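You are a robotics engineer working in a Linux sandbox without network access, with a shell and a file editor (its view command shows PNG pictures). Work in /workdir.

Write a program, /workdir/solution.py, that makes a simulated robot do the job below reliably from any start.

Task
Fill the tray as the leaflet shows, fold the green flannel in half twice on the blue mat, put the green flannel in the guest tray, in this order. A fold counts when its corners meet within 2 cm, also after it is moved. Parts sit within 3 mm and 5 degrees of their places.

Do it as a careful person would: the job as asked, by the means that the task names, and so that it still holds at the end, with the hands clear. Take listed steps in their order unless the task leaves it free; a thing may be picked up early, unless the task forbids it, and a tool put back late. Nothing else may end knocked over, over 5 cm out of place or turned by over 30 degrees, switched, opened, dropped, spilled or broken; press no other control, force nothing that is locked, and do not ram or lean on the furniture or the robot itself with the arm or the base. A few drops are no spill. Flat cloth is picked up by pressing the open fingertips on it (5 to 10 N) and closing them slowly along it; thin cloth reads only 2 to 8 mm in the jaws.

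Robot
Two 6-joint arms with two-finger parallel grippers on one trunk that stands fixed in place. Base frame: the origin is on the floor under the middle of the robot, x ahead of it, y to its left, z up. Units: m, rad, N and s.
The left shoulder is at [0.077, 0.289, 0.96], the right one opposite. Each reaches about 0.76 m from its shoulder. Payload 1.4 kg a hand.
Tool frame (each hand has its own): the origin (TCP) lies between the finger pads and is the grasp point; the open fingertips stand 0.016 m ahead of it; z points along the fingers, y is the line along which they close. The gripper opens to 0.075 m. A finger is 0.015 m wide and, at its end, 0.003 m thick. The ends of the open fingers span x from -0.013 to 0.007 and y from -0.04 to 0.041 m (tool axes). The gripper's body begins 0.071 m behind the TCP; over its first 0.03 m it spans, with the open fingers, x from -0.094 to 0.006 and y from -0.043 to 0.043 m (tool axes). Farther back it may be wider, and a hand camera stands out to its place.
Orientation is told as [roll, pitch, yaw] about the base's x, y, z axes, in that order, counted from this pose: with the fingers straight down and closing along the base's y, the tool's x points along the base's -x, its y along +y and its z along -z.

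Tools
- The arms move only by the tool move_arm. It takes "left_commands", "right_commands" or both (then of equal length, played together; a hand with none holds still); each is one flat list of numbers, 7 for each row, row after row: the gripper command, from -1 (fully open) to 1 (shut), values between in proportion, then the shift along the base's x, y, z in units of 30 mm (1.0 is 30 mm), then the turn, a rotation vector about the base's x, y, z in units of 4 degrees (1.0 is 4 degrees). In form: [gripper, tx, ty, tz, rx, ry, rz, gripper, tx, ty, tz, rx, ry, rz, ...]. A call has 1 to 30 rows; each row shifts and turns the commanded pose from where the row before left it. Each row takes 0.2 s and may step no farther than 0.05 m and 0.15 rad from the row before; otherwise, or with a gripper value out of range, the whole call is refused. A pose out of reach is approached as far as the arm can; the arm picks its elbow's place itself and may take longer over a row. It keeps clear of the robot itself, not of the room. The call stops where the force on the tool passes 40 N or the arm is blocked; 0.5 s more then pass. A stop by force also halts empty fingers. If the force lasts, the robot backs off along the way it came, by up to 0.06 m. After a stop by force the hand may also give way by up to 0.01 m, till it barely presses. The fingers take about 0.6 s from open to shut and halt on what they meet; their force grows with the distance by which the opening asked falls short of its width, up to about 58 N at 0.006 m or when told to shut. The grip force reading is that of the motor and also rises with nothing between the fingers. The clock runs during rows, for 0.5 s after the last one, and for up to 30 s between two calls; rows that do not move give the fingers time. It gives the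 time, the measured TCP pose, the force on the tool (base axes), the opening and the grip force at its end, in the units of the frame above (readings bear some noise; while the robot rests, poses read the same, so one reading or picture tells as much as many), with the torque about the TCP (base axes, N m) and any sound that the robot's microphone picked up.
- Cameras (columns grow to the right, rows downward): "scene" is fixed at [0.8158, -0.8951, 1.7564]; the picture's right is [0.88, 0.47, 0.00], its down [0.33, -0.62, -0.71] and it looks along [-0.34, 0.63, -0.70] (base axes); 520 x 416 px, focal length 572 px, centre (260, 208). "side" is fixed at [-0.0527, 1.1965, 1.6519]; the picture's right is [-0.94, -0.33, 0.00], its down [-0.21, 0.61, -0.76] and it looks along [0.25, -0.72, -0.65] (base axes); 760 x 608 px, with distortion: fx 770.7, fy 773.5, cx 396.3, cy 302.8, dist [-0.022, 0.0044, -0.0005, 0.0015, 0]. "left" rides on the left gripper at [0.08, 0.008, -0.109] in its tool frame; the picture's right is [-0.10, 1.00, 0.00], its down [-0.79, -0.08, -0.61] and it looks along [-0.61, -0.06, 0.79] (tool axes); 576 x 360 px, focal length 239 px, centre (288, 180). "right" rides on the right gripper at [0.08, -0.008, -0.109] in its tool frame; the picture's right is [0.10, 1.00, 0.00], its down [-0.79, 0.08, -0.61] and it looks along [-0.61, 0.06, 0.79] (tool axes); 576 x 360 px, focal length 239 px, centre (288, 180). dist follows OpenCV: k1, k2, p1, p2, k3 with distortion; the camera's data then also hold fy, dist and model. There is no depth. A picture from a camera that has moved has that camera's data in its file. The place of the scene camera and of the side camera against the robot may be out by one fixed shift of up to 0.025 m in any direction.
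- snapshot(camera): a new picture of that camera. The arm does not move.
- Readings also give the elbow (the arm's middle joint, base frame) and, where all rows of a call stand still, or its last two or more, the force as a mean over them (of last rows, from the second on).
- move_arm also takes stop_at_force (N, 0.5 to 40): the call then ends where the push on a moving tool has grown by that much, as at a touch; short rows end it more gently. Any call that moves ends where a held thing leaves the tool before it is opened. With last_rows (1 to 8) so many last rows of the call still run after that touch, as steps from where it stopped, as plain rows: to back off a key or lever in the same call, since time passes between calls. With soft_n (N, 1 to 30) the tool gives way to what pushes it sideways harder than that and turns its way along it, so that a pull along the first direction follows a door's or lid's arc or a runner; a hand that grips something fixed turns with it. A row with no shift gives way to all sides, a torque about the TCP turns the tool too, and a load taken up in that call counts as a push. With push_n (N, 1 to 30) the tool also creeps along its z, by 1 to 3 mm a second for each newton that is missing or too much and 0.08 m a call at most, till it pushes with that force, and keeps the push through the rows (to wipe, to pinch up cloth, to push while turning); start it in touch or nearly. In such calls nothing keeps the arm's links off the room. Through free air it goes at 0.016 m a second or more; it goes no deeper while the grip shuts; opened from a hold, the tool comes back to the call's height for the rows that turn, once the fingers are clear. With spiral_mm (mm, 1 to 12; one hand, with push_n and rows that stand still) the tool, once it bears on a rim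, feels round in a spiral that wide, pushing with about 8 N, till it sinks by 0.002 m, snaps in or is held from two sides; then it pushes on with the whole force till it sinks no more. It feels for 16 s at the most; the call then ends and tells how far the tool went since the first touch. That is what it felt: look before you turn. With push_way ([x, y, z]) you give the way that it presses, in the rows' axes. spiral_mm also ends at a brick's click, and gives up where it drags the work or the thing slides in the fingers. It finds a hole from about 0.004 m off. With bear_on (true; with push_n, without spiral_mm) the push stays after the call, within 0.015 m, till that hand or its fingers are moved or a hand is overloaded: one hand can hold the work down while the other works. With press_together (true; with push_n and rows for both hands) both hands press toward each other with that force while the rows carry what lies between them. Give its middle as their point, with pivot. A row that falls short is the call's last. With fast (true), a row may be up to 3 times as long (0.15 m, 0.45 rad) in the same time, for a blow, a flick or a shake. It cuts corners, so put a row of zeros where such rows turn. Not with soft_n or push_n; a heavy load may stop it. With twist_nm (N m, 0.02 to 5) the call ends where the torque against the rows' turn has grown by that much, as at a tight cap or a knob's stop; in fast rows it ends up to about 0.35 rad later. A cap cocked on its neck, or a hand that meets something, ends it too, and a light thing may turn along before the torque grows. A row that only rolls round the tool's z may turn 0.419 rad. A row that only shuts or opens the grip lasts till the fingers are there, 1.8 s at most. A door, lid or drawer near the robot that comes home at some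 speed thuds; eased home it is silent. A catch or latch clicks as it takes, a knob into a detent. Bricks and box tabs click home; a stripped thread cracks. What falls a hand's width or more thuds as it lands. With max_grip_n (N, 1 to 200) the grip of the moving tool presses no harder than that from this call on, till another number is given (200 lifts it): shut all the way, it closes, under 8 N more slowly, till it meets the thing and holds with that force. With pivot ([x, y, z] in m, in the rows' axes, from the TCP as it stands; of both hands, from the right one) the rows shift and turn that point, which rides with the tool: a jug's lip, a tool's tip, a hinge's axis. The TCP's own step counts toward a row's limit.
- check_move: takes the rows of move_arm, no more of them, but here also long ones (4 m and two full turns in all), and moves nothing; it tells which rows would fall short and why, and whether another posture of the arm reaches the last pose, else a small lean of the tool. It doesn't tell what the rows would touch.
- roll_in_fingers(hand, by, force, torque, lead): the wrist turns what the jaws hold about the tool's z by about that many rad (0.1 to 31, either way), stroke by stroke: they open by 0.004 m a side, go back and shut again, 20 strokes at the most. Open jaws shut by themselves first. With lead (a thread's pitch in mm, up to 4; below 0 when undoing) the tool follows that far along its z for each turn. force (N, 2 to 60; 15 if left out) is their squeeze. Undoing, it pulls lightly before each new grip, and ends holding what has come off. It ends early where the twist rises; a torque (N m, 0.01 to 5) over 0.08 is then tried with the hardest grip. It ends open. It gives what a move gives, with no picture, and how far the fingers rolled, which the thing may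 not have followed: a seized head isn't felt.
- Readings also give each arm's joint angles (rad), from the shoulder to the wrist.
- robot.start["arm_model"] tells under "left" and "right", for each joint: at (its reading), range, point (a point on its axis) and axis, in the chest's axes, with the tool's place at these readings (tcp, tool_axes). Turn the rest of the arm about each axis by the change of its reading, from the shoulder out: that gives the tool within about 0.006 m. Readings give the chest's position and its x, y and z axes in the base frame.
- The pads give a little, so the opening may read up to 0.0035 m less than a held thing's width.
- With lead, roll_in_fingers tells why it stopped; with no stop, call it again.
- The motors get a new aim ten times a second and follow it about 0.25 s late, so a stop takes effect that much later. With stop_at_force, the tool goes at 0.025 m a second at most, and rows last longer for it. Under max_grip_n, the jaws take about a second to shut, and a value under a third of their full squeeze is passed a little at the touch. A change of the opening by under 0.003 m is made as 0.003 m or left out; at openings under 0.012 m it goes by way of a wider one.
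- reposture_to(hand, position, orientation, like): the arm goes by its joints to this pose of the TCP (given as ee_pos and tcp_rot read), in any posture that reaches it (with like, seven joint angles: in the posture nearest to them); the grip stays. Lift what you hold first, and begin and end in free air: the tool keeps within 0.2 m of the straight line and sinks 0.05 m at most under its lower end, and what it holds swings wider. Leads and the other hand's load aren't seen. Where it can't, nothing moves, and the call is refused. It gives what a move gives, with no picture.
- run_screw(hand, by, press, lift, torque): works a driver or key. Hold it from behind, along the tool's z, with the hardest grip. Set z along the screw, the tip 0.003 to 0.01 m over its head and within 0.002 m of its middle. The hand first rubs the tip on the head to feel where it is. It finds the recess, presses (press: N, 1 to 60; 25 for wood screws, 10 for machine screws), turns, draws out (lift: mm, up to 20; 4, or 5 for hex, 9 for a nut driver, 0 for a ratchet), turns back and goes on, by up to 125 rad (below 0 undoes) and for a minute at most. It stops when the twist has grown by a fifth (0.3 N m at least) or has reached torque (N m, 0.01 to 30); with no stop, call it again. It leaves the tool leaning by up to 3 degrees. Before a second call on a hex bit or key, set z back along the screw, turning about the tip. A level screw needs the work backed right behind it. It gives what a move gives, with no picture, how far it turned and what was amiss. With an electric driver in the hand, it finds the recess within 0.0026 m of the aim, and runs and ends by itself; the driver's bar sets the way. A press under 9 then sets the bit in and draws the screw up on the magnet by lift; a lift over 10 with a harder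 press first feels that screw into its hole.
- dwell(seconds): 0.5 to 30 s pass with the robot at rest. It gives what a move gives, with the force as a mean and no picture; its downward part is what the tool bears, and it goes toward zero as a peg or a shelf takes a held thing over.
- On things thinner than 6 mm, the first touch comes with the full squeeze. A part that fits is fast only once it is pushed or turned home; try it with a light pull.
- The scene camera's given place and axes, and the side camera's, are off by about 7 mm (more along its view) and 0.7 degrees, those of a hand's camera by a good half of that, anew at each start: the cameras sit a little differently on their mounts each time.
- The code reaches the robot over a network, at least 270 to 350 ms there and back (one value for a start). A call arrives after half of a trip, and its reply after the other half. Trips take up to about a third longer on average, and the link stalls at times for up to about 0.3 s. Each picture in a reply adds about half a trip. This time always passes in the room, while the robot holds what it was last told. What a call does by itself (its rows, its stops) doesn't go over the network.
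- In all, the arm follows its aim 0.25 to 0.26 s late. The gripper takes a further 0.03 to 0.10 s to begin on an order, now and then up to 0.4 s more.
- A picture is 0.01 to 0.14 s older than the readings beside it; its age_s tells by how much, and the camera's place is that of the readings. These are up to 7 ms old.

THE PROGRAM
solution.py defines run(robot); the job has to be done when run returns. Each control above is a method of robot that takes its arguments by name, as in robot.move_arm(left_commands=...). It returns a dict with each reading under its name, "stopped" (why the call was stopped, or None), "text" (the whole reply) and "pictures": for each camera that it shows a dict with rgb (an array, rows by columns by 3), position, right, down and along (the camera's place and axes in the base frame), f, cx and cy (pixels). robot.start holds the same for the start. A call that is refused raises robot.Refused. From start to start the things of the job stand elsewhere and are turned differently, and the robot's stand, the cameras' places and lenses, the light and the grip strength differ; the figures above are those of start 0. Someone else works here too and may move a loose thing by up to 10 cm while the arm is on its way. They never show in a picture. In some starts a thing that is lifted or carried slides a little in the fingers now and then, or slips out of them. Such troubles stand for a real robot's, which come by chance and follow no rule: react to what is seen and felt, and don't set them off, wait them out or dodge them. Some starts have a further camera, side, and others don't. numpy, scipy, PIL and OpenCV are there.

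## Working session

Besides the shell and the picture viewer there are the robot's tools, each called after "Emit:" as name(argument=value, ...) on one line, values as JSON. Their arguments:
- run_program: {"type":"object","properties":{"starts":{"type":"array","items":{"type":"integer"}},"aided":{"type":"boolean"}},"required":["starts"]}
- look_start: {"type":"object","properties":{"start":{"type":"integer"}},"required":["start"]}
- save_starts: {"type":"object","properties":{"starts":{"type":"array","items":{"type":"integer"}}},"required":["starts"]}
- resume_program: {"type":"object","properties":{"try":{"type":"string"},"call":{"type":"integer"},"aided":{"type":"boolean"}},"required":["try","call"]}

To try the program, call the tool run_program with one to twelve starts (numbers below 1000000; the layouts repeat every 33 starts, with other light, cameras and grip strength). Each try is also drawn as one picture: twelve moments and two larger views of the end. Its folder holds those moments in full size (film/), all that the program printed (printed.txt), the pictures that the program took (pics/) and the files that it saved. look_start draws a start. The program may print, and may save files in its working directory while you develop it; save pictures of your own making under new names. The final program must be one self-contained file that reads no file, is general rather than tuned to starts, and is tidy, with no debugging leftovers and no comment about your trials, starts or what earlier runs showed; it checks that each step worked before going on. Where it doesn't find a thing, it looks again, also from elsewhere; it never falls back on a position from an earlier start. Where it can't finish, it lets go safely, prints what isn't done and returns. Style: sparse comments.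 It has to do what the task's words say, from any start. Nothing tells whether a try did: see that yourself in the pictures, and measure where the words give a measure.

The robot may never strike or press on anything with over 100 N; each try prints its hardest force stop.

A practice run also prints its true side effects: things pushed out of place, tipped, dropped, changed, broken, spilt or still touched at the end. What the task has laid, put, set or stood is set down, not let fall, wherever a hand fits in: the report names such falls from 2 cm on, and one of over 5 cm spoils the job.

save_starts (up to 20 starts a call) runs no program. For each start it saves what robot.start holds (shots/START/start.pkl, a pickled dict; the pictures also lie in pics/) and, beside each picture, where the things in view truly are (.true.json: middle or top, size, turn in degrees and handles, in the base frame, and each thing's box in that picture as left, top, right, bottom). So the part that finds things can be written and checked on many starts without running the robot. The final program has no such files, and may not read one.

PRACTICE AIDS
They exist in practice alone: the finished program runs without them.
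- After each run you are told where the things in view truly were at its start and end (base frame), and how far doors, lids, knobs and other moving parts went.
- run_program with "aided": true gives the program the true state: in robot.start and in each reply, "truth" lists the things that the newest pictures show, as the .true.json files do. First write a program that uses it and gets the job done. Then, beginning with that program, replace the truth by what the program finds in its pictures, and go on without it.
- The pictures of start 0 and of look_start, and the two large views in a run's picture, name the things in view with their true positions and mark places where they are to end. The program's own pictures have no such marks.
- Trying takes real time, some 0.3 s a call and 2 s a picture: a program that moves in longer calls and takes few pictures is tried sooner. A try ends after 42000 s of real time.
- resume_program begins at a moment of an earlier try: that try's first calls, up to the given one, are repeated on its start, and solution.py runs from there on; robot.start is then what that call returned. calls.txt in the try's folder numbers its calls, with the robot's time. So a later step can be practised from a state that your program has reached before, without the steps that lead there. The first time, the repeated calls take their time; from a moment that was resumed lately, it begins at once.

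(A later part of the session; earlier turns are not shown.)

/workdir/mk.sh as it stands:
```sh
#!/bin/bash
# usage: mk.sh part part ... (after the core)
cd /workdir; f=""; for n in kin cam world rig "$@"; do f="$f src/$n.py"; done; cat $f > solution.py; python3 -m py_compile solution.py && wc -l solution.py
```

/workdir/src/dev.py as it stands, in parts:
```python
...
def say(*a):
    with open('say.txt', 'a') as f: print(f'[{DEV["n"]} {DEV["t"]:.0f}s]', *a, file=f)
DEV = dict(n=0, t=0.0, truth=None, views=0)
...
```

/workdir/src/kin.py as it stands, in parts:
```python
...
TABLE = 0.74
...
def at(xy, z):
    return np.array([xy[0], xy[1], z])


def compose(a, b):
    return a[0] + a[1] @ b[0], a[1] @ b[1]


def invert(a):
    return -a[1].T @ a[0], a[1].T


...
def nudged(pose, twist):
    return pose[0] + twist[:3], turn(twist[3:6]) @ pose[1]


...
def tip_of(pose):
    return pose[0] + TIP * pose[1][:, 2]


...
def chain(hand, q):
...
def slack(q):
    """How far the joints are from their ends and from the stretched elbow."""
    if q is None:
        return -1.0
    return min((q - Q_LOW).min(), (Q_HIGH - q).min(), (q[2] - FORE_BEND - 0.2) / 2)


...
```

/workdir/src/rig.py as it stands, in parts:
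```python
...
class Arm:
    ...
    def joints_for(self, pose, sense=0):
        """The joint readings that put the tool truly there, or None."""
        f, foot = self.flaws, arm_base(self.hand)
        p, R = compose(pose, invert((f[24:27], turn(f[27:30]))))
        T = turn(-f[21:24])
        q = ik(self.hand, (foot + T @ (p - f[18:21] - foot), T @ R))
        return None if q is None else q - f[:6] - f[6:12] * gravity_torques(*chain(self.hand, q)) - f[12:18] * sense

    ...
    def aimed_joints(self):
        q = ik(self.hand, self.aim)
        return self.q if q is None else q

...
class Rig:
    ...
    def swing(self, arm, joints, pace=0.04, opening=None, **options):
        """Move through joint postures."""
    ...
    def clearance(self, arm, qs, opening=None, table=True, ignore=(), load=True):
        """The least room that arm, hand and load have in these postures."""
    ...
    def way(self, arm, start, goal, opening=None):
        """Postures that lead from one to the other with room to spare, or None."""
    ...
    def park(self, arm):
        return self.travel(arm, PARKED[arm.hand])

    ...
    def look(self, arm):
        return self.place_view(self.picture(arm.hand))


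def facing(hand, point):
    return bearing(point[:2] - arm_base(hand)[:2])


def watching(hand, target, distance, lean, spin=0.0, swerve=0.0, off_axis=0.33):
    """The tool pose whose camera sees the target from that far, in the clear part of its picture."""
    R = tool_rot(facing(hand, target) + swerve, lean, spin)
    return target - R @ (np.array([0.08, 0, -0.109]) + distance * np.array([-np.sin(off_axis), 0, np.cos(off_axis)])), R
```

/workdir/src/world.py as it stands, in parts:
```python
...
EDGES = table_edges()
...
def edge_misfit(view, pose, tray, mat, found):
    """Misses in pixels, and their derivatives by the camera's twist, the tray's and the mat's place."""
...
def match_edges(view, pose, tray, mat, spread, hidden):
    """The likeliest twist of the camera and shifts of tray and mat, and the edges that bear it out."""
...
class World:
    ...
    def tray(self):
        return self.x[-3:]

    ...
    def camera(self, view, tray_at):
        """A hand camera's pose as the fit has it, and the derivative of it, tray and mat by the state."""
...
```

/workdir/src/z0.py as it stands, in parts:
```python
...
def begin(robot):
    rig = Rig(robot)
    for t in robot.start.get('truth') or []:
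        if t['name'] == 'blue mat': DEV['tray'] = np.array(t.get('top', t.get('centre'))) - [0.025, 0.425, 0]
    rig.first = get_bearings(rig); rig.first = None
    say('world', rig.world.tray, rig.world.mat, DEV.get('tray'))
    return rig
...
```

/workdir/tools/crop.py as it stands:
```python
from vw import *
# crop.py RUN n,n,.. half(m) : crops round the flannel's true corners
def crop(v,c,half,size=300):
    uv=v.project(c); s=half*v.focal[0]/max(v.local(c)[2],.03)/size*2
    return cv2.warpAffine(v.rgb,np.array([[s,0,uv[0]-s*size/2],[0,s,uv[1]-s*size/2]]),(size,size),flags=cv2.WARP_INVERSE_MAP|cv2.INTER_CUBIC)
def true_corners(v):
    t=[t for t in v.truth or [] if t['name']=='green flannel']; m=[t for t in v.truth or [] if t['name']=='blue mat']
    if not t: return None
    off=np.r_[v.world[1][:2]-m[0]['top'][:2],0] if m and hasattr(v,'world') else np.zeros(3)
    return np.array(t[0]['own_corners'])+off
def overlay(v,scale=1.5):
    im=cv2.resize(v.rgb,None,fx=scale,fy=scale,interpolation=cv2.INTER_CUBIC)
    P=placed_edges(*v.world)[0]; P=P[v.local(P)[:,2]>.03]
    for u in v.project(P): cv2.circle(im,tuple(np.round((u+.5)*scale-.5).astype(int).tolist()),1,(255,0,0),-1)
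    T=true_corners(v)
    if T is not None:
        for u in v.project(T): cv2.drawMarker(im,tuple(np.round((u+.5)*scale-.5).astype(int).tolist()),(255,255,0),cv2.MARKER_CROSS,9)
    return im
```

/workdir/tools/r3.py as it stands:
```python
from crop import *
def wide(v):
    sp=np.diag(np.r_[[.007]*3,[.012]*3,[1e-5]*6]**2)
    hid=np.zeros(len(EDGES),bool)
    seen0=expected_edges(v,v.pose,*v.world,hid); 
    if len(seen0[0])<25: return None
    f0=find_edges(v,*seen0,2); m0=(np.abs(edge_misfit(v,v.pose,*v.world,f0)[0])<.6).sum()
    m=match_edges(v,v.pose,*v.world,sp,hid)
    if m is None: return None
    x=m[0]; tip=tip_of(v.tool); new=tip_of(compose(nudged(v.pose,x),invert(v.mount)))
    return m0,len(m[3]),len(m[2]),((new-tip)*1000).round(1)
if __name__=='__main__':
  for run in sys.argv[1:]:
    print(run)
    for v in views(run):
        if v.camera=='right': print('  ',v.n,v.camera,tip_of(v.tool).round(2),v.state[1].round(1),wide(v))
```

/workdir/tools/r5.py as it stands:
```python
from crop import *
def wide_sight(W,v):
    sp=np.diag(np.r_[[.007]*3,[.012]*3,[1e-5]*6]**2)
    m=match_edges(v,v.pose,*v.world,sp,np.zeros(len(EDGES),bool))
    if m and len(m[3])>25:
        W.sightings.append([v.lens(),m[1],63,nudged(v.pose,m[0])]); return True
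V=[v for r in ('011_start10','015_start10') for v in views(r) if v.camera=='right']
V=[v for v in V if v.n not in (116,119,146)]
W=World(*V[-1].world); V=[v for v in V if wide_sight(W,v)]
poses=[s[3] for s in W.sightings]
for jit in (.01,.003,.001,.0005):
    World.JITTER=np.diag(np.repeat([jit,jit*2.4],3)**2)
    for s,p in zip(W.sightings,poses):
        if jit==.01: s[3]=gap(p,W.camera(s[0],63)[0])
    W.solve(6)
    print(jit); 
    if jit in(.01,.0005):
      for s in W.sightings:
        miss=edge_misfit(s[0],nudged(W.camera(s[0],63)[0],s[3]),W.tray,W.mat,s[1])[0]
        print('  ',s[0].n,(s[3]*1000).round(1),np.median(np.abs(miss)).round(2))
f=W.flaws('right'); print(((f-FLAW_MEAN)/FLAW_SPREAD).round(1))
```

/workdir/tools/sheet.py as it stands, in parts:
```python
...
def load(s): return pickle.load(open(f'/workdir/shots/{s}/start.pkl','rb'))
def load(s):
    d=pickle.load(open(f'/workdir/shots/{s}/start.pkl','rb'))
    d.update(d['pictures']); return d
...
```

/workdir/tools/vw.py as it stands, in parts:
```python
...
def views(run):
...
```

```bash
cd /workdir/tools; sed -i "s/^V=\[v for v in V if v.n not in (116,119,146)\]/V=[v for v in V if v.n not in eval(sys.argv[1])]/" r5.py; python3 r5.py "(15,17,19,21,35,39,41)" | tail -11;  python3 r5.py "(35,39,41,116,119,146,126)" | tail -11; python3 r5.py "(15,17,19,21,116,119,146)" | tail -11
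```

```text
0.0005
   116 [-0.3  0.9  0.4  0.8  0.1  0.2] 0.44
   119 [ 0.  -0.3 -0.1 -0.2 -0.  -0.1] 0.66
   121 [ 0.3 -0.5  0.1  0.6 -0.5 -0.1] 0.28
   126 [ 0.  -0.  -0.  -0.1 -0.   0. ] 5.17
   131 [-0.2  0.  -0.  -0.1  0.5  0.2] 0.06
   136 [ 0.3 -0.4  0.   0.4 -0.8 -0.9] 0.5
   141 [-0.1  0.  -0.2 -0.6  0.4  0.5] 0.12
   146 [-0.  -0.1 -0.1 -0.2  0.1  0.1] 1.27
   151 [ 0.   0.2 -0.2 -0.6  0.3  0.3] 0.1
[ 0.2  0.4  0.3  1.6  0.7 -1.7  0.   0.3  0.6  0.8  0.   0.   1.6  0.7 -0.4  0.4 -0.2 -0.3  0.   0.  -0.5  0.2  0.3  0.2  0.1 -0.  -0.2  0.3 -0.1 -0.2]
0.0005
   15 [-0.2 -0.3 -0.1 -0.6  0.6 -0.7] 0.1
   17 [ 0.7 -0.1 -0.1  0.1 -0.8 -1.2] 0.11
   19 [-0.   0.1  0.3  0.9 -0.2 -0.4] 0.14
   21 [ 0.2 -0.3 -0.3 -1.4 -1.  -0.1] 0.17
   121 [-0.1 -0.1  0.3  0.5 -0.2 -0.1] 0.19
   131 [-0.5  0.  -0.1 -0.2  1.2  1.1] 0.18
   136 [ 0.2 -0.  -0.1 -0.2 -0.4  0.3] 0.2
   141 [-0.   0.2 -0.  -0.3  0.2  0.1] 2.24
   151 [-0.2  0.3  0.1  0.2  0.5  0.6] 0.5
[ 0.9 -0.3 -0.5  1.6  1.  -1.1  0.  -0.3  0.   0.8 -0.2 -0.   1.2 -0.1  0.6 -0.1  1.3  0.5  0.  -0.  -0.6 -1.9  1.2  0.7 -0.7 -0.7  0.1 -1.   0.3 -0.1]
0.0005
   35 [ 0.1  0.   0.1 -0.  -0.3 -0.2] 0.24
   39 [ 0.1 -0.2  0.2  0.3 -0.6 -0.3] 0.48
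   41 [ 0.   0.3  0.1  0.2 -0.1  0.1] 2.23
   121 [ 0.  -0.1 -0.1 -0.1 -0.  -0. ] 1.66
   126 [ 0.1 -0.   0.  -0.1 -0.2 -0.2] 1.19
   131 [-0.3 -0.  -0.   0.3  0.8  0.4] 0.15
   136 [ 0.3  0.  -0.3 -0.3  0.1 -0.4] 0.14
   141 [-0.  -0.1 -0.1 -0.3  0.1  0.2] 1.94
   151 [-0.2  0.   0.   0.   0.2  0.6] 0.52
[ 0.1  0.5  0.   1.8  1.  -1.9  0.   1.  -0.1 -0.2  0.2  0.  -1.2  0.1 -1.1  0.8 -0.7 -0.6 -0.   0.  -0.4  0.7  0.2  0.1 -0.7  0.6  0.3 -0.2 -1.5 -0.4]
```

```bash
cd /workdir/tools; cat > r6.py <<'E'
from r3 import *
for run in ('011_start10','015_start10'):
  for v in views(run):
    if v.camera=='right' and v.n>20:
        sp=np.diag(np.r_[[.007]*3,[.012]*3,[1e-5]*6]**2)
        m=match_edges(v,v.pose,*v.world,sp,np.zeros(len(EDGES),bool)); x=m[0]
        pose=nudged(v.pose,x); miss,J=edge_misfit(v,pose,*v.world,m[1]); 
        # explain by one joint at a time
        tool,pts,axes=chain('right',v.state[1]); A=np.hstack([np.cross(axes,v.pose[0]-pts),axes]).T
        H=J[:,:6].T@J[:,:6]; out=[]
        for k in range(6):
            a=A[:,k]; t=a@H@x[:6]/(a@H@a); r=x[:6]-t*a; out.append('%.2f/%.1f'%(np.degrees(t),np.sqrt(r@H@r/len(miss))))
        print(v.n,v.state[1].round(3),'rms %.1f'%np.sqrt(x[:6]@H@x[:6]/len(miss)),out)
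E
python3 r6.py; python3 - <<'E'
import pickle
d=pickle.load(open('/workdir/shots/10/start.pkl','rb')); print(d.keys()); print(d['text'][:900])
E
```

```text
21 [0.651 0.239 1.922 0.365 1.529 0.091] rms 0.0 ['0.00/0.0', '0.00/0.0', '0.00/0.0', '0.00/0.0', '-0.00/0.0', '0.00/0.0']
35 [1.171 0.618 1.51  0.319 1.536 0.094] rms 0.1 ['0.00/0.1', '-0.00/0.1', '-0.00/0.1', '0.00/0.1', '0.00/0.1', '-0.01/0.0']
39 [1.189 1.154 0.904 0.63  1.529 0.101] rms 0.1 ['-0.00/0.1', '-0.00/0.1', '-0.00/0.1', '-0.00/0.1', '0.01/0.1', '-0.00/0.1']
41 [1.189 1.161 0.904 0.602 1.529 0.101] rms 1.0 ['-0.01/1.0', '-0.05/0.8', '-0.05/0.9', '-0.06/0.9', '0.10/0.9', '-0.19/0.9']
116 [ 1.196  1.262  0.679  1.079  1.504 -0.424] rms 10.7 ['0.73/7.3', '-0.15/10.5', '0.01/10.7', '0.29/10.4', '-2.71/5.7', '1.83/8.8']
119 [ 1.189  1.258  0.674  1.052  1.539 -0.428] rms 5.1 ['0.37/3.9', '-0.01/5.1', '0.07/5.0', '0.22/4.8', '-1.17/3.4', '1.21/3.9']
121 [ 1.187  1.271  0.607  1.124  1.506 -0.431] rms 6.9 ['0.42/5.8', '0.04/6.9', '0.14/6.8', '0.34/6.4', '-1.57/4.9', '1.55/5.5']
126 [ 1.272  0.654  0.654  1.185  1.538 -0.223] rms 0.0 ['-0.01/0.0', '-0.00/0.0', '-0.00/0.0', '-0.00/0.0', '0.01/0.0', '-0.01/0.0']
131 [ 0.965  1.073  0.682  0.768  1.539 -0.527] rms 7.3 ['1.13/3.3', '0.30/7.0', '0.53/6.6', '1.02/5.8', '-1.74/2.7', '1.80/6.7']
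136 [ 1.162  1.211  0.642  0.997  1.534 -0.325] rms 5.9 ['0.56/4.2', '0.13/5.7', '0.21/5.5', '0.43/5.2', '-1.34/3.2', '0.77/5.7']
141 [ 1.183  1.281  0.565  1.077  1.531 -0.309] rms 8.5 ['0.84/5.9', '0.20/8.2', '0.31/8.0', '0.60/7.5', '-2.07/4.4', '0.63/8.4']
146 [ 1.182  1.288  0.553  1.098  1.52  -0.307] rms 5.7 ['0.43/4.9', '0.33/3.6', '0.37/4.0', '0.53/4.1', '-1.57/2.1', '-0.70/5.5']
151 [ 1.187  1.105  0.648  1.127  1.52  -0.302] rms 6.0 ['0.78/3.1', '0.24/5.6', '0.26/5.6', '0.36/5.5', '-1.45/2.0', '-0.45/5.9']
dict_keys(['stopped', 'text', 't', 'left_ee_pos', 'left_tcp_rot', 'left_contact_force', 'left_torque', 'left_opening', 'left_grasp_force', 'left_joint angles', 'left_elbow', 'right_ee_pos', 'right_tcp_rot', 'right_contact_force', 'right_torque', 'right_opening', 'right_grasp_force', 'right_joint angles', 'right_elbow', 'chest position', 'chest axes', 'pictures', 'arm_model'])
t: 0.0
left_ee_pos: [0.3163, 0.1116, 0.9878]
left_tcp_rot: [0.002, -0.009, -0.002]
left_contact_force: [0.2, -0.5, -0.1]
left_torque: [0.0, -0.01, 0.01]
left_opening: 0.075
left_grasp_force: 0.1
left_joint angles: [0.564, 0.314, 0.0, 1.429, 1.393, 1.578, 0.562]
left_elbow: [0.1458, 0.246, 1.2109]
right_ee_pos: [0.338, -0.2122, 0.9594]
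right_tcp_rot: [0.004, -0.023, -0.005]
right_contact_force: [0.6, -0.7, -0.3]
right_torque: [0.02, -0.01, -0.01]
right_opening: 0.075
right_grasp_force: 0.0
right_joint angles: [0.267, 0.215, 0.0, 1.663, 1.239, 1.574, 0.272]
right_elbow: [0.1339, -0.2799, 1.218]
chest position: [0.0, 0.0001, 0.9601]
chest axes: [[1.0, 0.0004, 0.0], [-0.0004, 1.0, 0.0], [0.0, 0.0, 1.0]]
```

```bash
cd /workdir; cat > src/z2.py <<'E'

def run(robot):
    rig = begin(robot); R = rig.arms['right']
    rig.world.sight = lambda v: (setattr(v, 'pose', rig.world.camera(v, 63)[0]), None)[1]
    ty = rig.world.tray[1]
    rng = np.random.default_rng(1)
    def visit(q):
        q = np.array(q, float)
        if slack(q) < .02 or rig.clearance(R, [q]) < .015: return False
        route = rig.way(R, R.aimed_joints(), q)
        if route is None: return False
        rig.swing(R, route, rest=1); rig.look(R); return True
    for q in [(1.171,.618,1.51,.319,1.536,.094), (1.187,1.105,.648,1.127,1.52,-.302), (1.272,.654,.654,1.185,1.538,-.223), (.965,1.073,.682,.768,1.539,-.527)]:
        say(visit(q))
    for q6 in (-1, -.6, -.4, -.3, -.2, 0, .3, .6, 1, 0, -.4): say(visit((.95,1.0,.65,1.127,1.52,q6)))
    for q5 in (1.2, 1.4, 1.6, 1.8, 2.0): say(visit((.95,1.0,.65,1.127,q5,-.3)))
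    n = 0
    while n < 16:
        target = at(rig.world.tray[:2] + [rng.uniform(-.1, .1), rng.uniform(-.05, .15)], TABLE + .02)
        q = R.joints_for(watching('right', target, rng.uniform(.2, .3), rng.uniform(0, .8), rng.uniform(-1.6, 1.6), rng.uniform(-.7, .7)))
        n += q is not None and visit(q)
E
./mk.sh setup outline cloth z0 z2 dev
```

```text
1372 solution.py
```

Emit:
run_program(starts=[10,0,1], aided=true)

```text
start 10: the program ran to its end; ended at 171 s after 96 calls; force stops 0; side effects: none; picture: runs/020_start10/film.png
truly, at the start (base frame, m): green mini bottle middle [0.602, -0.314, 0.781], turned -179.0 degrees; orange mini bottle middle [0.532, -0.281, 0.781], turned 100.0 degrees; pink mini bottle middle [0.293, -0.266, 0.781], turned -176.0 degrees; mini toothpaste middle [0.406, -0.165, 0.782], turned 78.0 degrees; teal dish middle [0.247, -0.172, 0.749], turned -66.0 degrees; lilac soap middle [0.341, -0.172, 0.751], turned -158.0 degrees; china pot middle [0.466, -0.261, 0.762], turned -29.0 degrees; red votive candle middle [0.522, -0.183, 0.754], turned 86.0 degrees; bamboo lid middle [0.228, -0.276, 0.753], turned -104.0 degrees; green flannel middle [0.469, 0.302, 0.764], its own corners [[0.552, 0.327, 0.744], [0.474, 0.277, 0.743], [0.534, 0.274, 0.76], [0.374, 0.419, 0.745]], 21% lying open; blue mat top [0.43, 0.425, 0.74], turned 90.0 degrees; guest tray top [0.348, 0.0, 0.748], turned -90.0 degrees; guest tray middle [0.405, 0.0, 0.754], turned -90.0 degrees
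truly, at the end (base frame, m): green mini bottle middle [0.602, -0.314, 0.781], turned -179.0 degrees; orange mini bottle middle [0.532, -0.281, 0.781], turned 100.0 degrees; pink mini bottle middle [0.293, -0.266, 0.781], turned -176.0 degrees; mini toothpaste middle [0.406, -0.165, 0.782], turned 78.0 degrees; teal dish middle [0.247, -0.172, 0.749], turned -66.0 degrees; lilac soap middle [0.341, -0.172, 0.751], turned -158.0 degrees; china pot middle [0.466, -0.261, 0.762], turned -29.0 degrees; red votive candle middle [0.522, -0.183, 0.754], turned 86.0 degrees; bamboo lid middle [0.228, -0.276, 0.753], turned -104.0 degrees; green flannel middle [0.469, 0.302, 0.764], its own corners [[0.552, 0.327, 0.744], [0.474, 0.277, 0.743], [0.534, 0.274, 0.76], [0.374, 0.419, 0.745]], 21% lying open; blue mat top [0.43, 0.425, 0.74], turned 90.0 degrees; guest tray top [0.348, 0.0, 0.748], turned -90.0 degrees; guest tray middle [0.405, 0.0, 0.754], turned -90.0 degrees; leaflet middle [0.764, -0.058, 0.873], turned -92.0 degrees; folded pink t-shirt middle [0.395, 0.811, 0.79], turned -90.0 degrees; folded cream t-shirt middle [0.399, 0.804, 0.77], turned -89.0 degrees

start 0: the program ran to its end; ended at 162 s after 96 calls; force stops 0; side effects: none; picture: runs/020_start0/film.png
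truly, at the start (base frame, m): green mini bottle middle [0.665, -0.061, 0.781], turned 22.0 degrees; orange mini bottle middle [0.614, -0.189, 0.781], turned -105.0 degrees; pink mini bottle middle [0.569, -0.277, 0.781], turned 121.0 degrees; mini toothpaste middle [0.668, -0.148, 0.782], turned 118.0 degrees; teal dish middle [0.326, -0.172, 0.749], turned -90.0 degrees; lilac soap middle [0.413, -0.186, 0.751], turned -32.0 degrees; china pot middle [0.439, -0.294, 0.762], turned -32.0 degrees; red votive candle middle [0.5, -0.188, 0.754], turned 49.0 degrees; bamboo lid middle [0.354, -0.287, 0.753], turned 105.0 degrees; green flannel middle [0.51, 0.286, 0.764], its own corners [[0.596, 0.283, 0.748], [0.507, 0.253, 0.743], [0.554, 0.227, 0.76], [0.446, 0.427, 0.744]], 22% lying open; blue mat top [0.48, 0.425, 0.74], turned 90.0 degrees; guest tray top [0.398, 0.0, 0.748], turned -90.0 degrees; guest tray middle [0.455, 0.0, 0.754], turned -90.0 degrees
truly, at the end (base frame, m): green mini bottle middle [0.665, -0.061, 0.781], turned 22.0 degrees; orange mini bottle middle [0.614, -0.189, 0.781], turned -105.0 degrees; pink mini bottle middle [0.569, -0.277, 0.781], turned 121.0 degrees; mini toothpaste middle [0.668, -0.148, 0.782], turned 118.0 degrees; teal dish middle [0.326, -0.172, 0.749], turned -90.0 degrees; lilac soap middle [0.413, -0.186, 0.751], turned -32.0 degrees; china pot middle [0.439, -0.294, 0.762], turned -32.0 degrees; red votive candle middle [0.5, -0.188, 0.754], turned 49.0 degrees; bamboo lid middle [0.354, -0.287, 0.753], turned 105.0 degrees; green flannel middle [0.51, 0.286, 0.764], its own corners [[0.596, 0.283, 0.748], [0.507, 0.253, 0.743], [0.554, 0.227, 0.76], [0.446, 0.427, 0.744]], 22% lying open; blue mat top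 [0.48, 0.425, 0.74], turned 90.0 degrees; guest tray top [0.398, 0.0, 0.748], turned -90.0 degrees; guest tray middle [0.455, 0.0, 0.754], turned -90.0 degrees; leaflet middle [0.812, -0.093, 0.873], turned -87.0 degrees; folded pink t-shirt middle [0.446, 0.811, 0.79], turned -90.0 degrees; folded cream t-shirt middle [0.449, 0.804, 0.77], turned -89.0 degrees

start 1: the program ran to its end; ended at 164 s after 96 calls; force stops 0; side effects: none; picture: runs/020_start1/film.png
truly, at the start (base frame, m): green mini bottle middle [0.536, -0.273, 0.781], turned -89.0 degrees; orange mini bottle middle [0.63, -0.428, 0.781], turned -82.0 degrees; pink mini bottle middle [0.675, -0.314, 0.781], turned 114.0 degrees; mini toothpaste middle [0.674, -0.256, 0.782], turned -103.0 degrees; teal dish middle [0.369, -0.289, 0.749], turned 71.0 degrees; lilac soap middle [0.467, -0.291, 0.751], turned -112.0 degrees; china pot middle [0.523, -0.386, 0.762], turned 83.0 degrees; red votive candle middle [0.706, -0.375, 0.754], turned -124.0 degrees; bamboo lid middle [0.424, -0.379, 0.753], turned 77.0 degrees; green flannel middle [0.526, 0.249, 0.764], its own corners [[0.609, 0.267, 0.748], [0.528, 0.223, 0.743], [0.589, 0.216, 0.75], [0.437, 0.372, 0.743]], 21% lying open; blue mat top [0.53, 0.325, 0.74], turned 90.0 degrees; guest tray top [0.448, -0.1, 0.748], turned -90.0 degrees; guest tray middle [0.505, -0.1, 0.754], turned -90.0 degrees
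truly, at the end (base frame, m): green mini bottle middle [0.536, -0.273, 0.781], turned -89.0 degrees; orange mini bottle middle [0.63, -0.428, 0.781], turned -82.0 degrees; pink mini bottle middle [0.675, -0.314, 0.781], turned 114.0 degrees; mini toothpaste middle [0.674, -0.256, 0.782], turned -103.0 degrees; teal dish middle [0.369, -0.289, 0.749], turned 71.0 degrees; lilac soap middle [0.467, -0.291, 0.751], turned -112.0 degrees; china pot middle [0.523, -0.386, 0.762], turned 83.0 degrees; red votive candle middle [0.706, -0.375, 0.754], turned -124.0 degrees; bamboo lid middle [0.424, -0.379, 0.753], turned 77.0 degrees; green flannel middle [0.526, 0.249, 0.764], its own corners [[0.609, 0.267, 0.748], [0.528, 0.223, 0.743], [0.589, 0.216, 0.75], [0.437, 0.372, 0.743]], 21% lying open; guest tray top [0.448, -0.1, 0.748], turned -90.0 degrees; guest tray middle [0.505, -0.1, 0.754], turned -90.0 degrees; folded pink t-shirt middle [0.496, 0.711, 0.79], turned -90.0 degrees; folded cream t-shirt middle [0.499, 0.704, 0.77], turned -89.0 degrees; leaflet middle [0.862, -0.21, 0.873], turned -90.0 degrees; folded blue t-shirt middle [0.503, 0.708, 0.75], turned -91.0 degrees
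```

```bash
cd /workdir/tools; cat > r7.py <<'E'
from r3 import *
for run in sys.argv[1:]:
  print(run)
  for v in views(run):
    if v.camera=='right' and v.n>24:
        sp=np.diag(np.r_[[.007]*3,[.012]*3,[1e-5]*6]**2)
        m=match_edges(v,v.pose,*v.world,sp,np.zeros(len(EDGES),bool))
        if m is None: continue
        x=m[0]; new=tip_of(compose(nudged(v.pose,x),invert(v.mount)))
        print(v.n,v.state[1].round(2),len(m[3]),len(m[2]),((new-tip_of(v.tool))*1000).round(1),(x[3:6]*1000).round(0))
E
python3 r7.py 020_start10; python3 r7.py 020_start0 020_start1 | awk '{print}' | sed 's/^[0-9]* \[[^]]*\]//' | cut -c1-40 | paste - - - 
```

```text
020_start10
26 [1.18 0.61 1.51 0.32 1.54 0.1 ] 102 106 [1.4 0.8 0.6] [-2. -1.  1.]
28 [ 1.18  1.09  0.67  1.11  1.52 -0.3 ] 73 73 [-5.4  0.2  0.4] [-2.  2.  5.]
30 [ 1.26  0.66  0.66  1.18  1.53 -0.23] 105 105 [ 1.3 -0.8  0.5] [-0. -4. -1.]
32 [ 0.97  1.06  0.68  0.78  1.54 -0.52] 73 73 [-9.4  0.9 -0.3] [-2.  6.  6.]
34 [ 0.95  1.    0.66  1.12  1.52 -1.  ] 166 169 [-10.    1.4  -0.7] [0. 7. 8.]
36 [ 0.95  1.    0.65  1.13  1.52 -0.61] 152 158 [-9.8  0.7 -0.5] [-0.  6.  8.]
38 [ 0.95  1.    0.64  1.14  1.52 -0.4 ] 165 184 [-9.5 -0.6 -0.5] [1. 6. 5.]
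40 [ 0.95  0.99  0.68  1.11  1.52 -0.3 ] 186 200 [-8.7 -0.4 -0.4] [0. 6. 5.]
42 [ 0.95  1.    0.66  1.12  1.52 -0.2 ] 183 194 [-9.  -0.4 -0.5] [-0.  5.  5.]
44 [ 0.95  1.    0.64  1.13  1.52 -0.  ] 233 241 [-9.8 -0.2 -0.2] [-1.  5.  5.]
46 [0.95 1.   0.67 1.12 1.52 0.3 ] 252 269 [-9.5 -0.6 -0.5] [-4.  4.  5.]
48 [0.95 1.01 0.64 1.13 1.52 0.6 ] 269 274 [-10.4  -0.6  -0.6] [-4.  6.  5.]
50 [0.95 1.   0.65 1.13 1.52 1.  ] 256 260 [-10.3  -0.3  -0.1] [-3.  5.  5.]
52 [0.95 1.02 0.62 1.14 1.52 0.  ] 235 242 [-10.7  -0.4  -0.6] [-2.  6.  6.]
54 [ 0.95  1.    0.65  1.13  1.52 -0.4 ] 168 186 [-9.5 -0.7 -0.6] [1. 6. 5.]
56 [ 0.95  0.99  0.66  1.12  1.21 -0.3 ] 121 121 [-10.6   0.   -0.1] [-2.  6.  8.]
58 [ 0.95  0.99  0.67  1.12  1.39 -0.3 ] 137 147 [-9.6 -0.2 -0.5] [0. 6. 7.]
60 [ 0.95  1.    0.67  1.12  1.59 -0.3 ] 197 207 [-9.1  0.  -0.5] [0. 5. 6.]
62 [ 0.95  1.    0.65  1.12  1.8  -0.3 ] 235 245 [-9.1 -0.1 -0.8] [-1.  5.  5.]
64 [ 0.95  1.    0.67  1.11  2.   -0.3 ] 249 260 [-7.6 -0.2 -0.7] [-3.  4.  3.]
66 [ 0.89  0.51  1.96 -0.16  1.59  0.74] 252 290 [0.6 0.3 0.2] [-2. -1. -1.]
68 [0.86 0.52 1.65 0.52 1.55 1.31] 252 255 [1.  0.2 0.2] [-0. -0. -0.]
70 [ 0.77  0.38  1.64  0.88  1.38 -0.59] 365 368 [ 0.2  1.1 -0.3] [ 0. -2.  0.]
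72 [ 0.45  0.12  2.21  0.29  1.1  -0.98] 472 510 [-0.1  1.7 -0.5] [ 2. -2. -1.]
74 [ 1.04  0.66  1.29  1.06  1.5  -0.8 ] 229 237 [1.  1.1 0.4] [ 1. -1.  1.]
76 [ 0.62  0.29  1.79  0.62  1.36 -0.36] 432 449 [-0.3  1.  -0.4] [ 0. -1. -0.]
78 [0.73 0.29 2.01 0.24 1.14 0.48] 318 323 [0.2 0.7 0.1] [-0. -2.  1.]
80 [ 1.03 -0.07  2.4   0.26  1.85 -0.44] 357 405 [-0.2  0.8 -0.7] [-3. -1. -2.]
82 [0.56 0.7  1.09 1.13 1.57 0.71] 320 324 [-0.8  0.3  0.3] [ 1. -1. -0.]
84 [0.58 0.98 0.77 1.31 1.53 0.88] 293 300 [-10.8   0.8  -0.7] [1. 7. 8.]
86 [ 1.08  0.22  2.14  0.13  1.64 -0.23] 296 307 [ 1.1 -0.1 -0.2] [-2. -1. -1.]
88 [0.8  0.91 0.75 1.14 1.65 0.41] 319 321 [-8.3  0.9 -0.6] [-2.  4.  6.]
90 [ 0.7   0.48  1.66  0.6   1.57 -0.31] 386 388 [ 0.3  0.7 -0. ] [-0. -1. -1.]
92 [0.88 0.79 1.   0.97 1.58 0.44] 323 329 [ 0.6 -0.1  0.6] [-1. -1. -1.]
94 [0.76 0.34 1.87 0.61 1.49 0.49] 268 269 [-0.3  0.5 -0.1] [-2.  0.  0.]
96 [ 0.59  0.61  1.45  0.53  1.13 -0.87] 253 255 [0.3 0.7 1. ] [ 2. -2. -1.]
020_start0	 102 109 [ 1.2  0.5 -0.2] [-1. -1.  1.]	 76 79 [ 1.6  0.6 -0.4] [-0. -0. -0.]
 101 101 [ 1.1 -0.1 -0.4] [-1. -1.  2.]	 92 92 [ 1.9  0.2 -0.1] [-2. -1. -2.]	 186 187 [ 1.3  0.3 -0.1] [-1.  0. -1.]
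 187 187 [ 2.  -0.3  0.2] [-0.  0. -1.]	 205 216 [ 1.4  0.  -0. ] [-1.  0. -1.]	 231 239 [ 1.3  0.2 -0. ] [-1. -1.  0.]
 245 250 [ 1.   0.2 -0.1] [-1. -0. -0.]	 285 290 [ 1.5  0.  -0.3] [-1.  1. -1.]	 289 299 [ 1.6 -0.1 -0.1] [-1.  0. -1.]
 293 295 [ 1.5  0.1 -0.2] [-1.  0. -1.]	 254 258 [ 1.6  0.4 -0.4] [-1.  0. -1.]	 284 292 [ 1.3 -0.2 -0.3] [-1.  1. -1.]
 209 219 [ 1.9 -0.6  0.1] [-1. -0. -2.]	 112 112 [ 1.9 -0.  -0.3] [-0. -1. -1.]	 144 158 [ 1.9 -0.2  0.1] [-1. -0. -2.]
 221 226 [ 2.  -0.7 -0.3] [-0.  1. -2.]	 273 278 [ 1.9 -0.5 -0.1] [-1.  0. -3.]	 323 329 [ 1.1 -0.4 -0.5] [-2. -0. -3.]
 264 307 [ 0.5  0.3 -0.3] [-2.  1.  2.]	 256 257 [ 0.6  0.7 -0.3] [-1. -0. -0.]	 381 383 [ 0.3  0.3 -0. ] [-1. -1. -1.]
 487 544 [0.  0.2 0. ] [ 0. -2. -1.]	 283 284 [1.4 0.6 0.5] [ 2. -1. -0.]	 508 517 [ 0.2  0.1 -0.2] [-1. -1.  0.]
 328 343 [ 0.   0.2 -0.4] [-0. -0.  2.]	 377 423 [-0.4  0.7  0.2] [-1. -2. -1.]	 376 414 [-0.2  0.3  0.3] [-3. -1. -1.]
 329 344 [-0.4  0.7 -0.3] [-3. -2.  4.]	 429 434 [0.2 0.1 0.1] [-1. -1. -1.]	 309 311 [-0.3  0.4 -0.3] [-1.  1.  0.]
 312 314 [ 0.6 -0.1  0.2] [-0. -2. -0.]	 284 293 [-0.1  0.6 -0. ] [ 0.  2. -0.]	 328 367 [ 0.8  0.3 -0.3] [-2.  2.  0.]
 301 308 [-0.1  0.4  0.4] [-0. -1.  0.]	020_start1	 88 94 [ 1.9 -2.8 -3.5] [-12.  -6.   4.]
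 50 50 [ 2.7 -1.9 -1.7] [-8.  0.  1.]	 86 86 [ 0.5 -2.7 -4.2] [-10.  -6.   5.]	 81 81 [ 1.7 -1.8 -2.2] [-9. -4.  2.]
 88 88 [ 1.3 -1.1 -2.3] [-9. -1.  1.]	 81 81 [ 1.4 -1.6 -1.9] [-8. -2.  1.]	 48 48 [ 1.5 -2.3 -1.9] [-8. -1.  0.]
 50 50 [ 1.1 -2.3 -2.3] [-8. -2.  1.]	 75 75 [ 1.4 -1.3 -1.8] [-8. -3. -0.]	 94 94 [ 1.4 -1.9 -2. ] [-8. -3. -0.]
 148 154 [ 1.3 -1.7 -2.6] [-8. -3. -0.]	 265 276 [ 1.  -1.5 -2.5] [-10.  -4.  -0	 320 324 [ 1.3 -1.3 -2.4] [-9. -4. -1.]
 95 95 [ 1.6 -2.  -1.9] [-9. -3. -1.]	 58 58 [ 1.7 -2.4 -1.9] [-9. -2. -1.]	 80 80 [ 0.7 -2.5 -2.8] [-8. -3.  2.]
 93 93 [ 1.2 -2.6 -2.2] [-8. -3.  1.]	 54 54 [ 0.9 -0.8 -1.2] [-7. -0.  2.]	 78 78 [ 1.2 -0.8 -1.1] [-8. -1.  2.]
 121 121 [ 1.5 -1.4 -0.9] [-9. -3.  1.]	 236 283 [-0.5 -0.3 -0.9] [-7. -2.  4.]	 279 282 [-0.   0.  -0.2] [-4. -1. -1.]
 303 306 [-0.1  0.3  0. ] [ 0.  0. -1.]	 477 519 [-0.1  1.   0.2] [6. 1. 1.]	 284 292 [ 1.1 -0.7 -0.1] [-3. -1. -1.]
 454 458 [-0.3  0.4  0.1] [ 2. -0.  1.]	 332 335 [-0.8  0.3 -0.6] [-1. -0.  2.]	 386 434 [ 0.  -0.1 -0.4] [-3. -1.  2.]
 318 330 [ 0.4 -0.4 -0.3] [-5. -3.  2.]	 436 452 [-0.6  0.5 -1. ] [-6. -1.  2.]	 397 415 [ 0.5 -0.7 -0.6] [-6. -2.  2.]
 353 356 [-0.  -0.1  0.7] [ 1. -1.  1.]	 331 340 [-0.  -0.3  0.1] [-4. -3.  0.]	 345 367 [-0.8  0.4  0. ] [-1. -1.  1.]
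 308 312 [0.2 0.4 0.6] [ 3. -1.  1.]	 276 286 [-0.2  0.4  0.4] [-3.  0.  1.]	
```

```bash
cd /workdir; cat > src/z2.py <<'E'

def run(robot):
    rig = begin(robot); R = rig.arms['right']; L = rig.arms['left']
    rig.world.sight = lambda v: (setattr(v, 'pose', rig.world.camera(v, 63)[0]), None)[1]
    def visit(arm, q, cam=None):
        q = np.array(q, float)
        if slack(q) < .02 or rig.clearance(arm, [q]) < .015: return False
        route = rig.way(arm, arm.aimed_joints(), q)
        if route is None: return False
        rig.swing(arm, route, rest=1); rig.look(cam or arm)
        say(' | '.join(l for l in DEV['text'].split('\n') if 'chest' in l or 'right_contact' in l or 'right_torque' in l or 'right_elbow' in l), L.q.round(2), R.q.round(2)); return True
    j1 = facing('right', rig.world.tray[:2] + [0, .02])
    for q2 in (.5, .6, .7, .75, .8, .85, .9, .95, 1.0, 1.05, .95, .9, .85, .8, .7, .6):
        visit(R, (j1, q2, 1.0 - (q2 - .6) * .85, 1.15, 1.57, 0))
    for q in ((0.9, .2, 1.7, 1.0, 1.57, 0), (-.2, .2, 1.7, 1.0, 1.57, 0), (-.2, .6, 1.2, .9, 1.57, 0), (-.2, 1.0, .65, .9, 1.57, 0), (-.2, 1.15, .6, .2, 1.57, 0), (-1.2, 1.0, .65, .4, 1.57, 0), (-1.2, -.3, 2.2, 1.0, 1.57, 0)):
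        visit(L, q, R)
    rig.park(L); rig.park(R)
    j1 = -facing('left', rig.world.tray[:2] + [0, .05])
    for q2 in (.5, .6, .7, .8, .9, 1.0, 1.05, .8, .6):
        visit(L, (j1, q2, 1.0 - (q2 - .6) * .85, 1.15, 1.57, 0))
E
./mk.sh setup outline cloth z0 z2 dev; sed -i "s/v.camera=='right' and v.n>24/v.camera in SIDE and v.n>24/; s/print(v.n,/print(v.n,v.camera[0],/" tools/r7.py
```

```text
1371 solution.py
```

Emit:
run_program(starts=[10,1,2])

```text
start 10: the program ran to its end; ended at 144 s after 88 calls; force stops 0; side effects: none; picture: runs/021_start10/film.png
truly, at the start (base frame, m): green mini bottle middle [0.602, -0.314, 0.781], turned -179.0 degrees; orange mini bottle middle [0.532, -0.281, 0.781], turned 100.0 degrees; pink mini bottle middle [0.293, -0.266, 0.781], turned -176.0 degrees; mini toothpaste middle [0.406, -0.165, 0.782], turned 78.0 degrees; teal dish middle [0.247, -0.172, 0.749], turned -66.0 degrees; lilac soap middle [0.341, -0.172, 0.751], turned -158.0 degrees; china pot middle [0.466, -0.261, 0.762], turned -29.0 degrees; red votive candle middle [0.522, -0.183, 0.754], turned 86.0 degrees; bamboo lid middle [0.228, -0.276, 0.753], turned -104.0 degrees; green flannel middle [0.469, 0.302, 0.764], its own corners [[0.552, 0.327, 0.744], [0.474, 0.277, 0.743], [0.534, 0.274, 0.76], [0.374, 0.419, 0.745]], 21% lying open; blue mat top [0.43, 0.425, 0.74], turned 90.0 degrees; guest tray top [0.348, 0.0, 0.748], turned -90.0 degrees; guest tray middle [0.405, 0.0, 0.754], turned -90.0 degrees
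truly, at the end (base frame, m): green mini bottle middle [0.602, -0.314, 0.781], turned -179.0 degrees; orange mini bottle middle [0.532, -0.281, 0.781], turned 100.0 degrees; pink mini bottle middle [0.293, -0.266, 0.781], turned -176.0 degrees; mini toothpaste middle [0.406, -0.165, 0.782], turned 78.0 degrees; teal dish middle [0.247, -0.172, 0.749], turned -66.0 degrees; lilac soap middle [0.341, -0.172, 0.751], turned -158.0 degrees; china pot middle [0.466, -0.261, 0.762], turned -29.0 degrees; red votive candle middle [0.522, -0.183, 0.754], turned 86.0 degrees; bamboo lid middle [0.228, -0.276, 0.753], turned -104.0 degrees; green flannel middle [0.469, 0.302, 0.764], its own corners [[0.552, 0.327, 0.744], [0.474, 0.277, 0.743], [0.534, 0.274, 0.76], [0.374, 0.419, 0.745]], 21% lying open; blue mat top [0.43, 0.425, 0.74], turned 90.0 degrees; guest tray top [0.348, 0.0, 0.748], turned -90.0 degrees; guest tray middle [0.405, 0.0, 0.754], turned -90.0 degrees; leaflet middle [0.764, -0.058, 0.873], turned -92.0 degrees

start 1: the program ran to its end; ended at 140 s after 90 calls; force stops 0; side effects: none; picture: runs/021_start1/film.png
truly, at the start (base frame, m): green mini bottle middle [0.536, -0.273, 0.781], turned -89.0 degrees; orange mini bottle middle [0.63, -0.428, 0.781], turned -82.0 degrees; pink mini bottle middle [0.675, -0.314, 0.781], turned 114.0 degrees; mini toothpaste middle [0.674, -0.256, 0.782], turned -103.0 degrees; teal dish middle [0.369, -0.289, 0.749], turned 71.0 degrees; lilac soap middle [0.467, -0.291, 0.751], turned -112.0 degrees; china pot middle [0.523, -0.386, 0.762], turned 83.0 degrees; red votive candle middle [0.706, -0.375, 0.754], turned -124.0 degrees; bamboo lid middle [0.424, -0.379, 0.753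], turned 77.0 degrees; green flannel middle [0.526, 0.249, 0.764], its own corners [[0.609, 0.267, 0.748], [0.528, 0.223, 0.743], [0.589, 0.216, 0.75], [0.437, 0.372, 0.743]], 21% lying open; blue mat top [0.53, 0.325, 0.74], turned 90.0 degrees; guest tray top [0.448, -0.1, 0.748], turned -90.0 degrees; guest tray middle [0.505, -0.1, 0.754], turned -90.0 degrees
truly, at the end (base frame, m): green mini bottle middle [0.536, -0.273, 0.781], turned -89.0 degrees; orange mini bottle middle [0.63, -0.428, 0.781], turned -82.0 degrees; pink mini bottle middle [0.675, -0.314, 0.781], turned 114.0 degrees; mini toothpaste middle [0.674, -0.256, 0.782], turned -103.0 degrees; teal dish middle [0.369, -0.289, 0.749], turned 71.0 degrees; lilac soap middle [0.467, -0.291, 0.751], turned -112.0 degrees; china pot middle [0.523, -0.386, 0.762], turned 83.0 degrees; red votive candle middle [0.706, -0.375, 0.754], turned -124.0 degrees; bamboo lid middle [0.424, -0.379, 0.753], turned 77.0 degrees; green flannel middle [0.526, 0.249, 0.764], its own corners [[0.609, 0.267, 0.748], [0.528, 0.223, 0.743], [0.589, 0.216, 0.75], [0.437, 0.372, 0.743]], 21% lying open; guest tray top [0.448, -0.1, 0.748], turned -90.0 degrees; guest tray middle [0.505, -0.1, 0.754], turned -90.0 degrees

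start 2: the program ran to its end; ended at 142 s after 90 calls; force stops 0; side effects: none; picture: runs/021_start2/film.png
truly, at the start (base frame, m): green mini bottle middle [0.484, -0.312, 0.781], turned 25.0 degrees; orange mini bottle middle [0.557, -0.269, 0.781], turned 180.0 degrees; pink mini bottle middle [0.586, -0.36, 0.781], turned -149.0 degrees; mini toothpaste middle [0.378, -0.36, 0.782], turned -60.0 degrees; teal dish middle [0.289, -0.229, 0.749], turned -91.0 degrees; lilac soap middle [0.36, -0.208, 0.751], turned -96.0 degrees; china pot middle [0.312, -0.322, 0.762], turned 76.0 degrees; red votive candle middle [0.61, -0.131, 0.754], turned -76.0 degrees; bamboo lid middle [0.473, -0.238, 0.753], turned 68.0 degrees; green flannel middle [0.465, 0.23, 0.764], its own corners [[0.541, 0.268, 0.754], [0.481, 0.2, 0.744], [0.532, 0.205, 0.761], [0.343, 0.319, 0.743]], 23% lying open; blue mat top [0.43, 0.375, 0.74], turned 90.0 degrees; guest tray top [0.348, -0.05, 0.748], turned -90.0 degrees; guest tray middle [0.405, -0.05, 0.754], turned -90.0 degrees
truly, at the end (base frame, m): green mini bottle middle [0.484, -0.312, 0.781], turned 25.0 degrees; orange mini bottle middle [0.557, -0.269, 0.781], turned 180.0 degrees; pink mini bottle middle [0.586, -0.36, 0.781], turned -149.0 degrees; mini toothpaste middle [0.378, -0.36, 0.782], turned -60.0 degrees; teal dish middle [0.289, -0.229, 0.749], turned -91.0 degrees; lilac soap middle [0.36, -0.208, 0.751], turned -96.0 degrees; china pot middle [0.312, -0.322, 0.762], turned 76.0 degrees; red votive candle middle [0.61, -0.131, 0.754], turned -76.0 degrees; bamboo lid middle [0.473, -0.238, 0.753], turned 68.0 degrees; green flannel middle [0.465, 0.23, 0.764], its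 own corners [[0.541, 0.268, 0.754], [0.481, 0.2, 0.744], [0.532, 0.205, 0.761], [0.343, 0.319, 0.743]], 23% lying open; blue mat top [0.43, 0.375, 0.74], turned 90.0 degrees; guest tray top [0.348, -0.05, 0.748], turned -90.0 degrees; guest tray middle [0.405, -0.05, 0.754], turned -90.0 degrees; leaflet middle [0.76, -0.147, 0.873], turned -93.0 degrees
```

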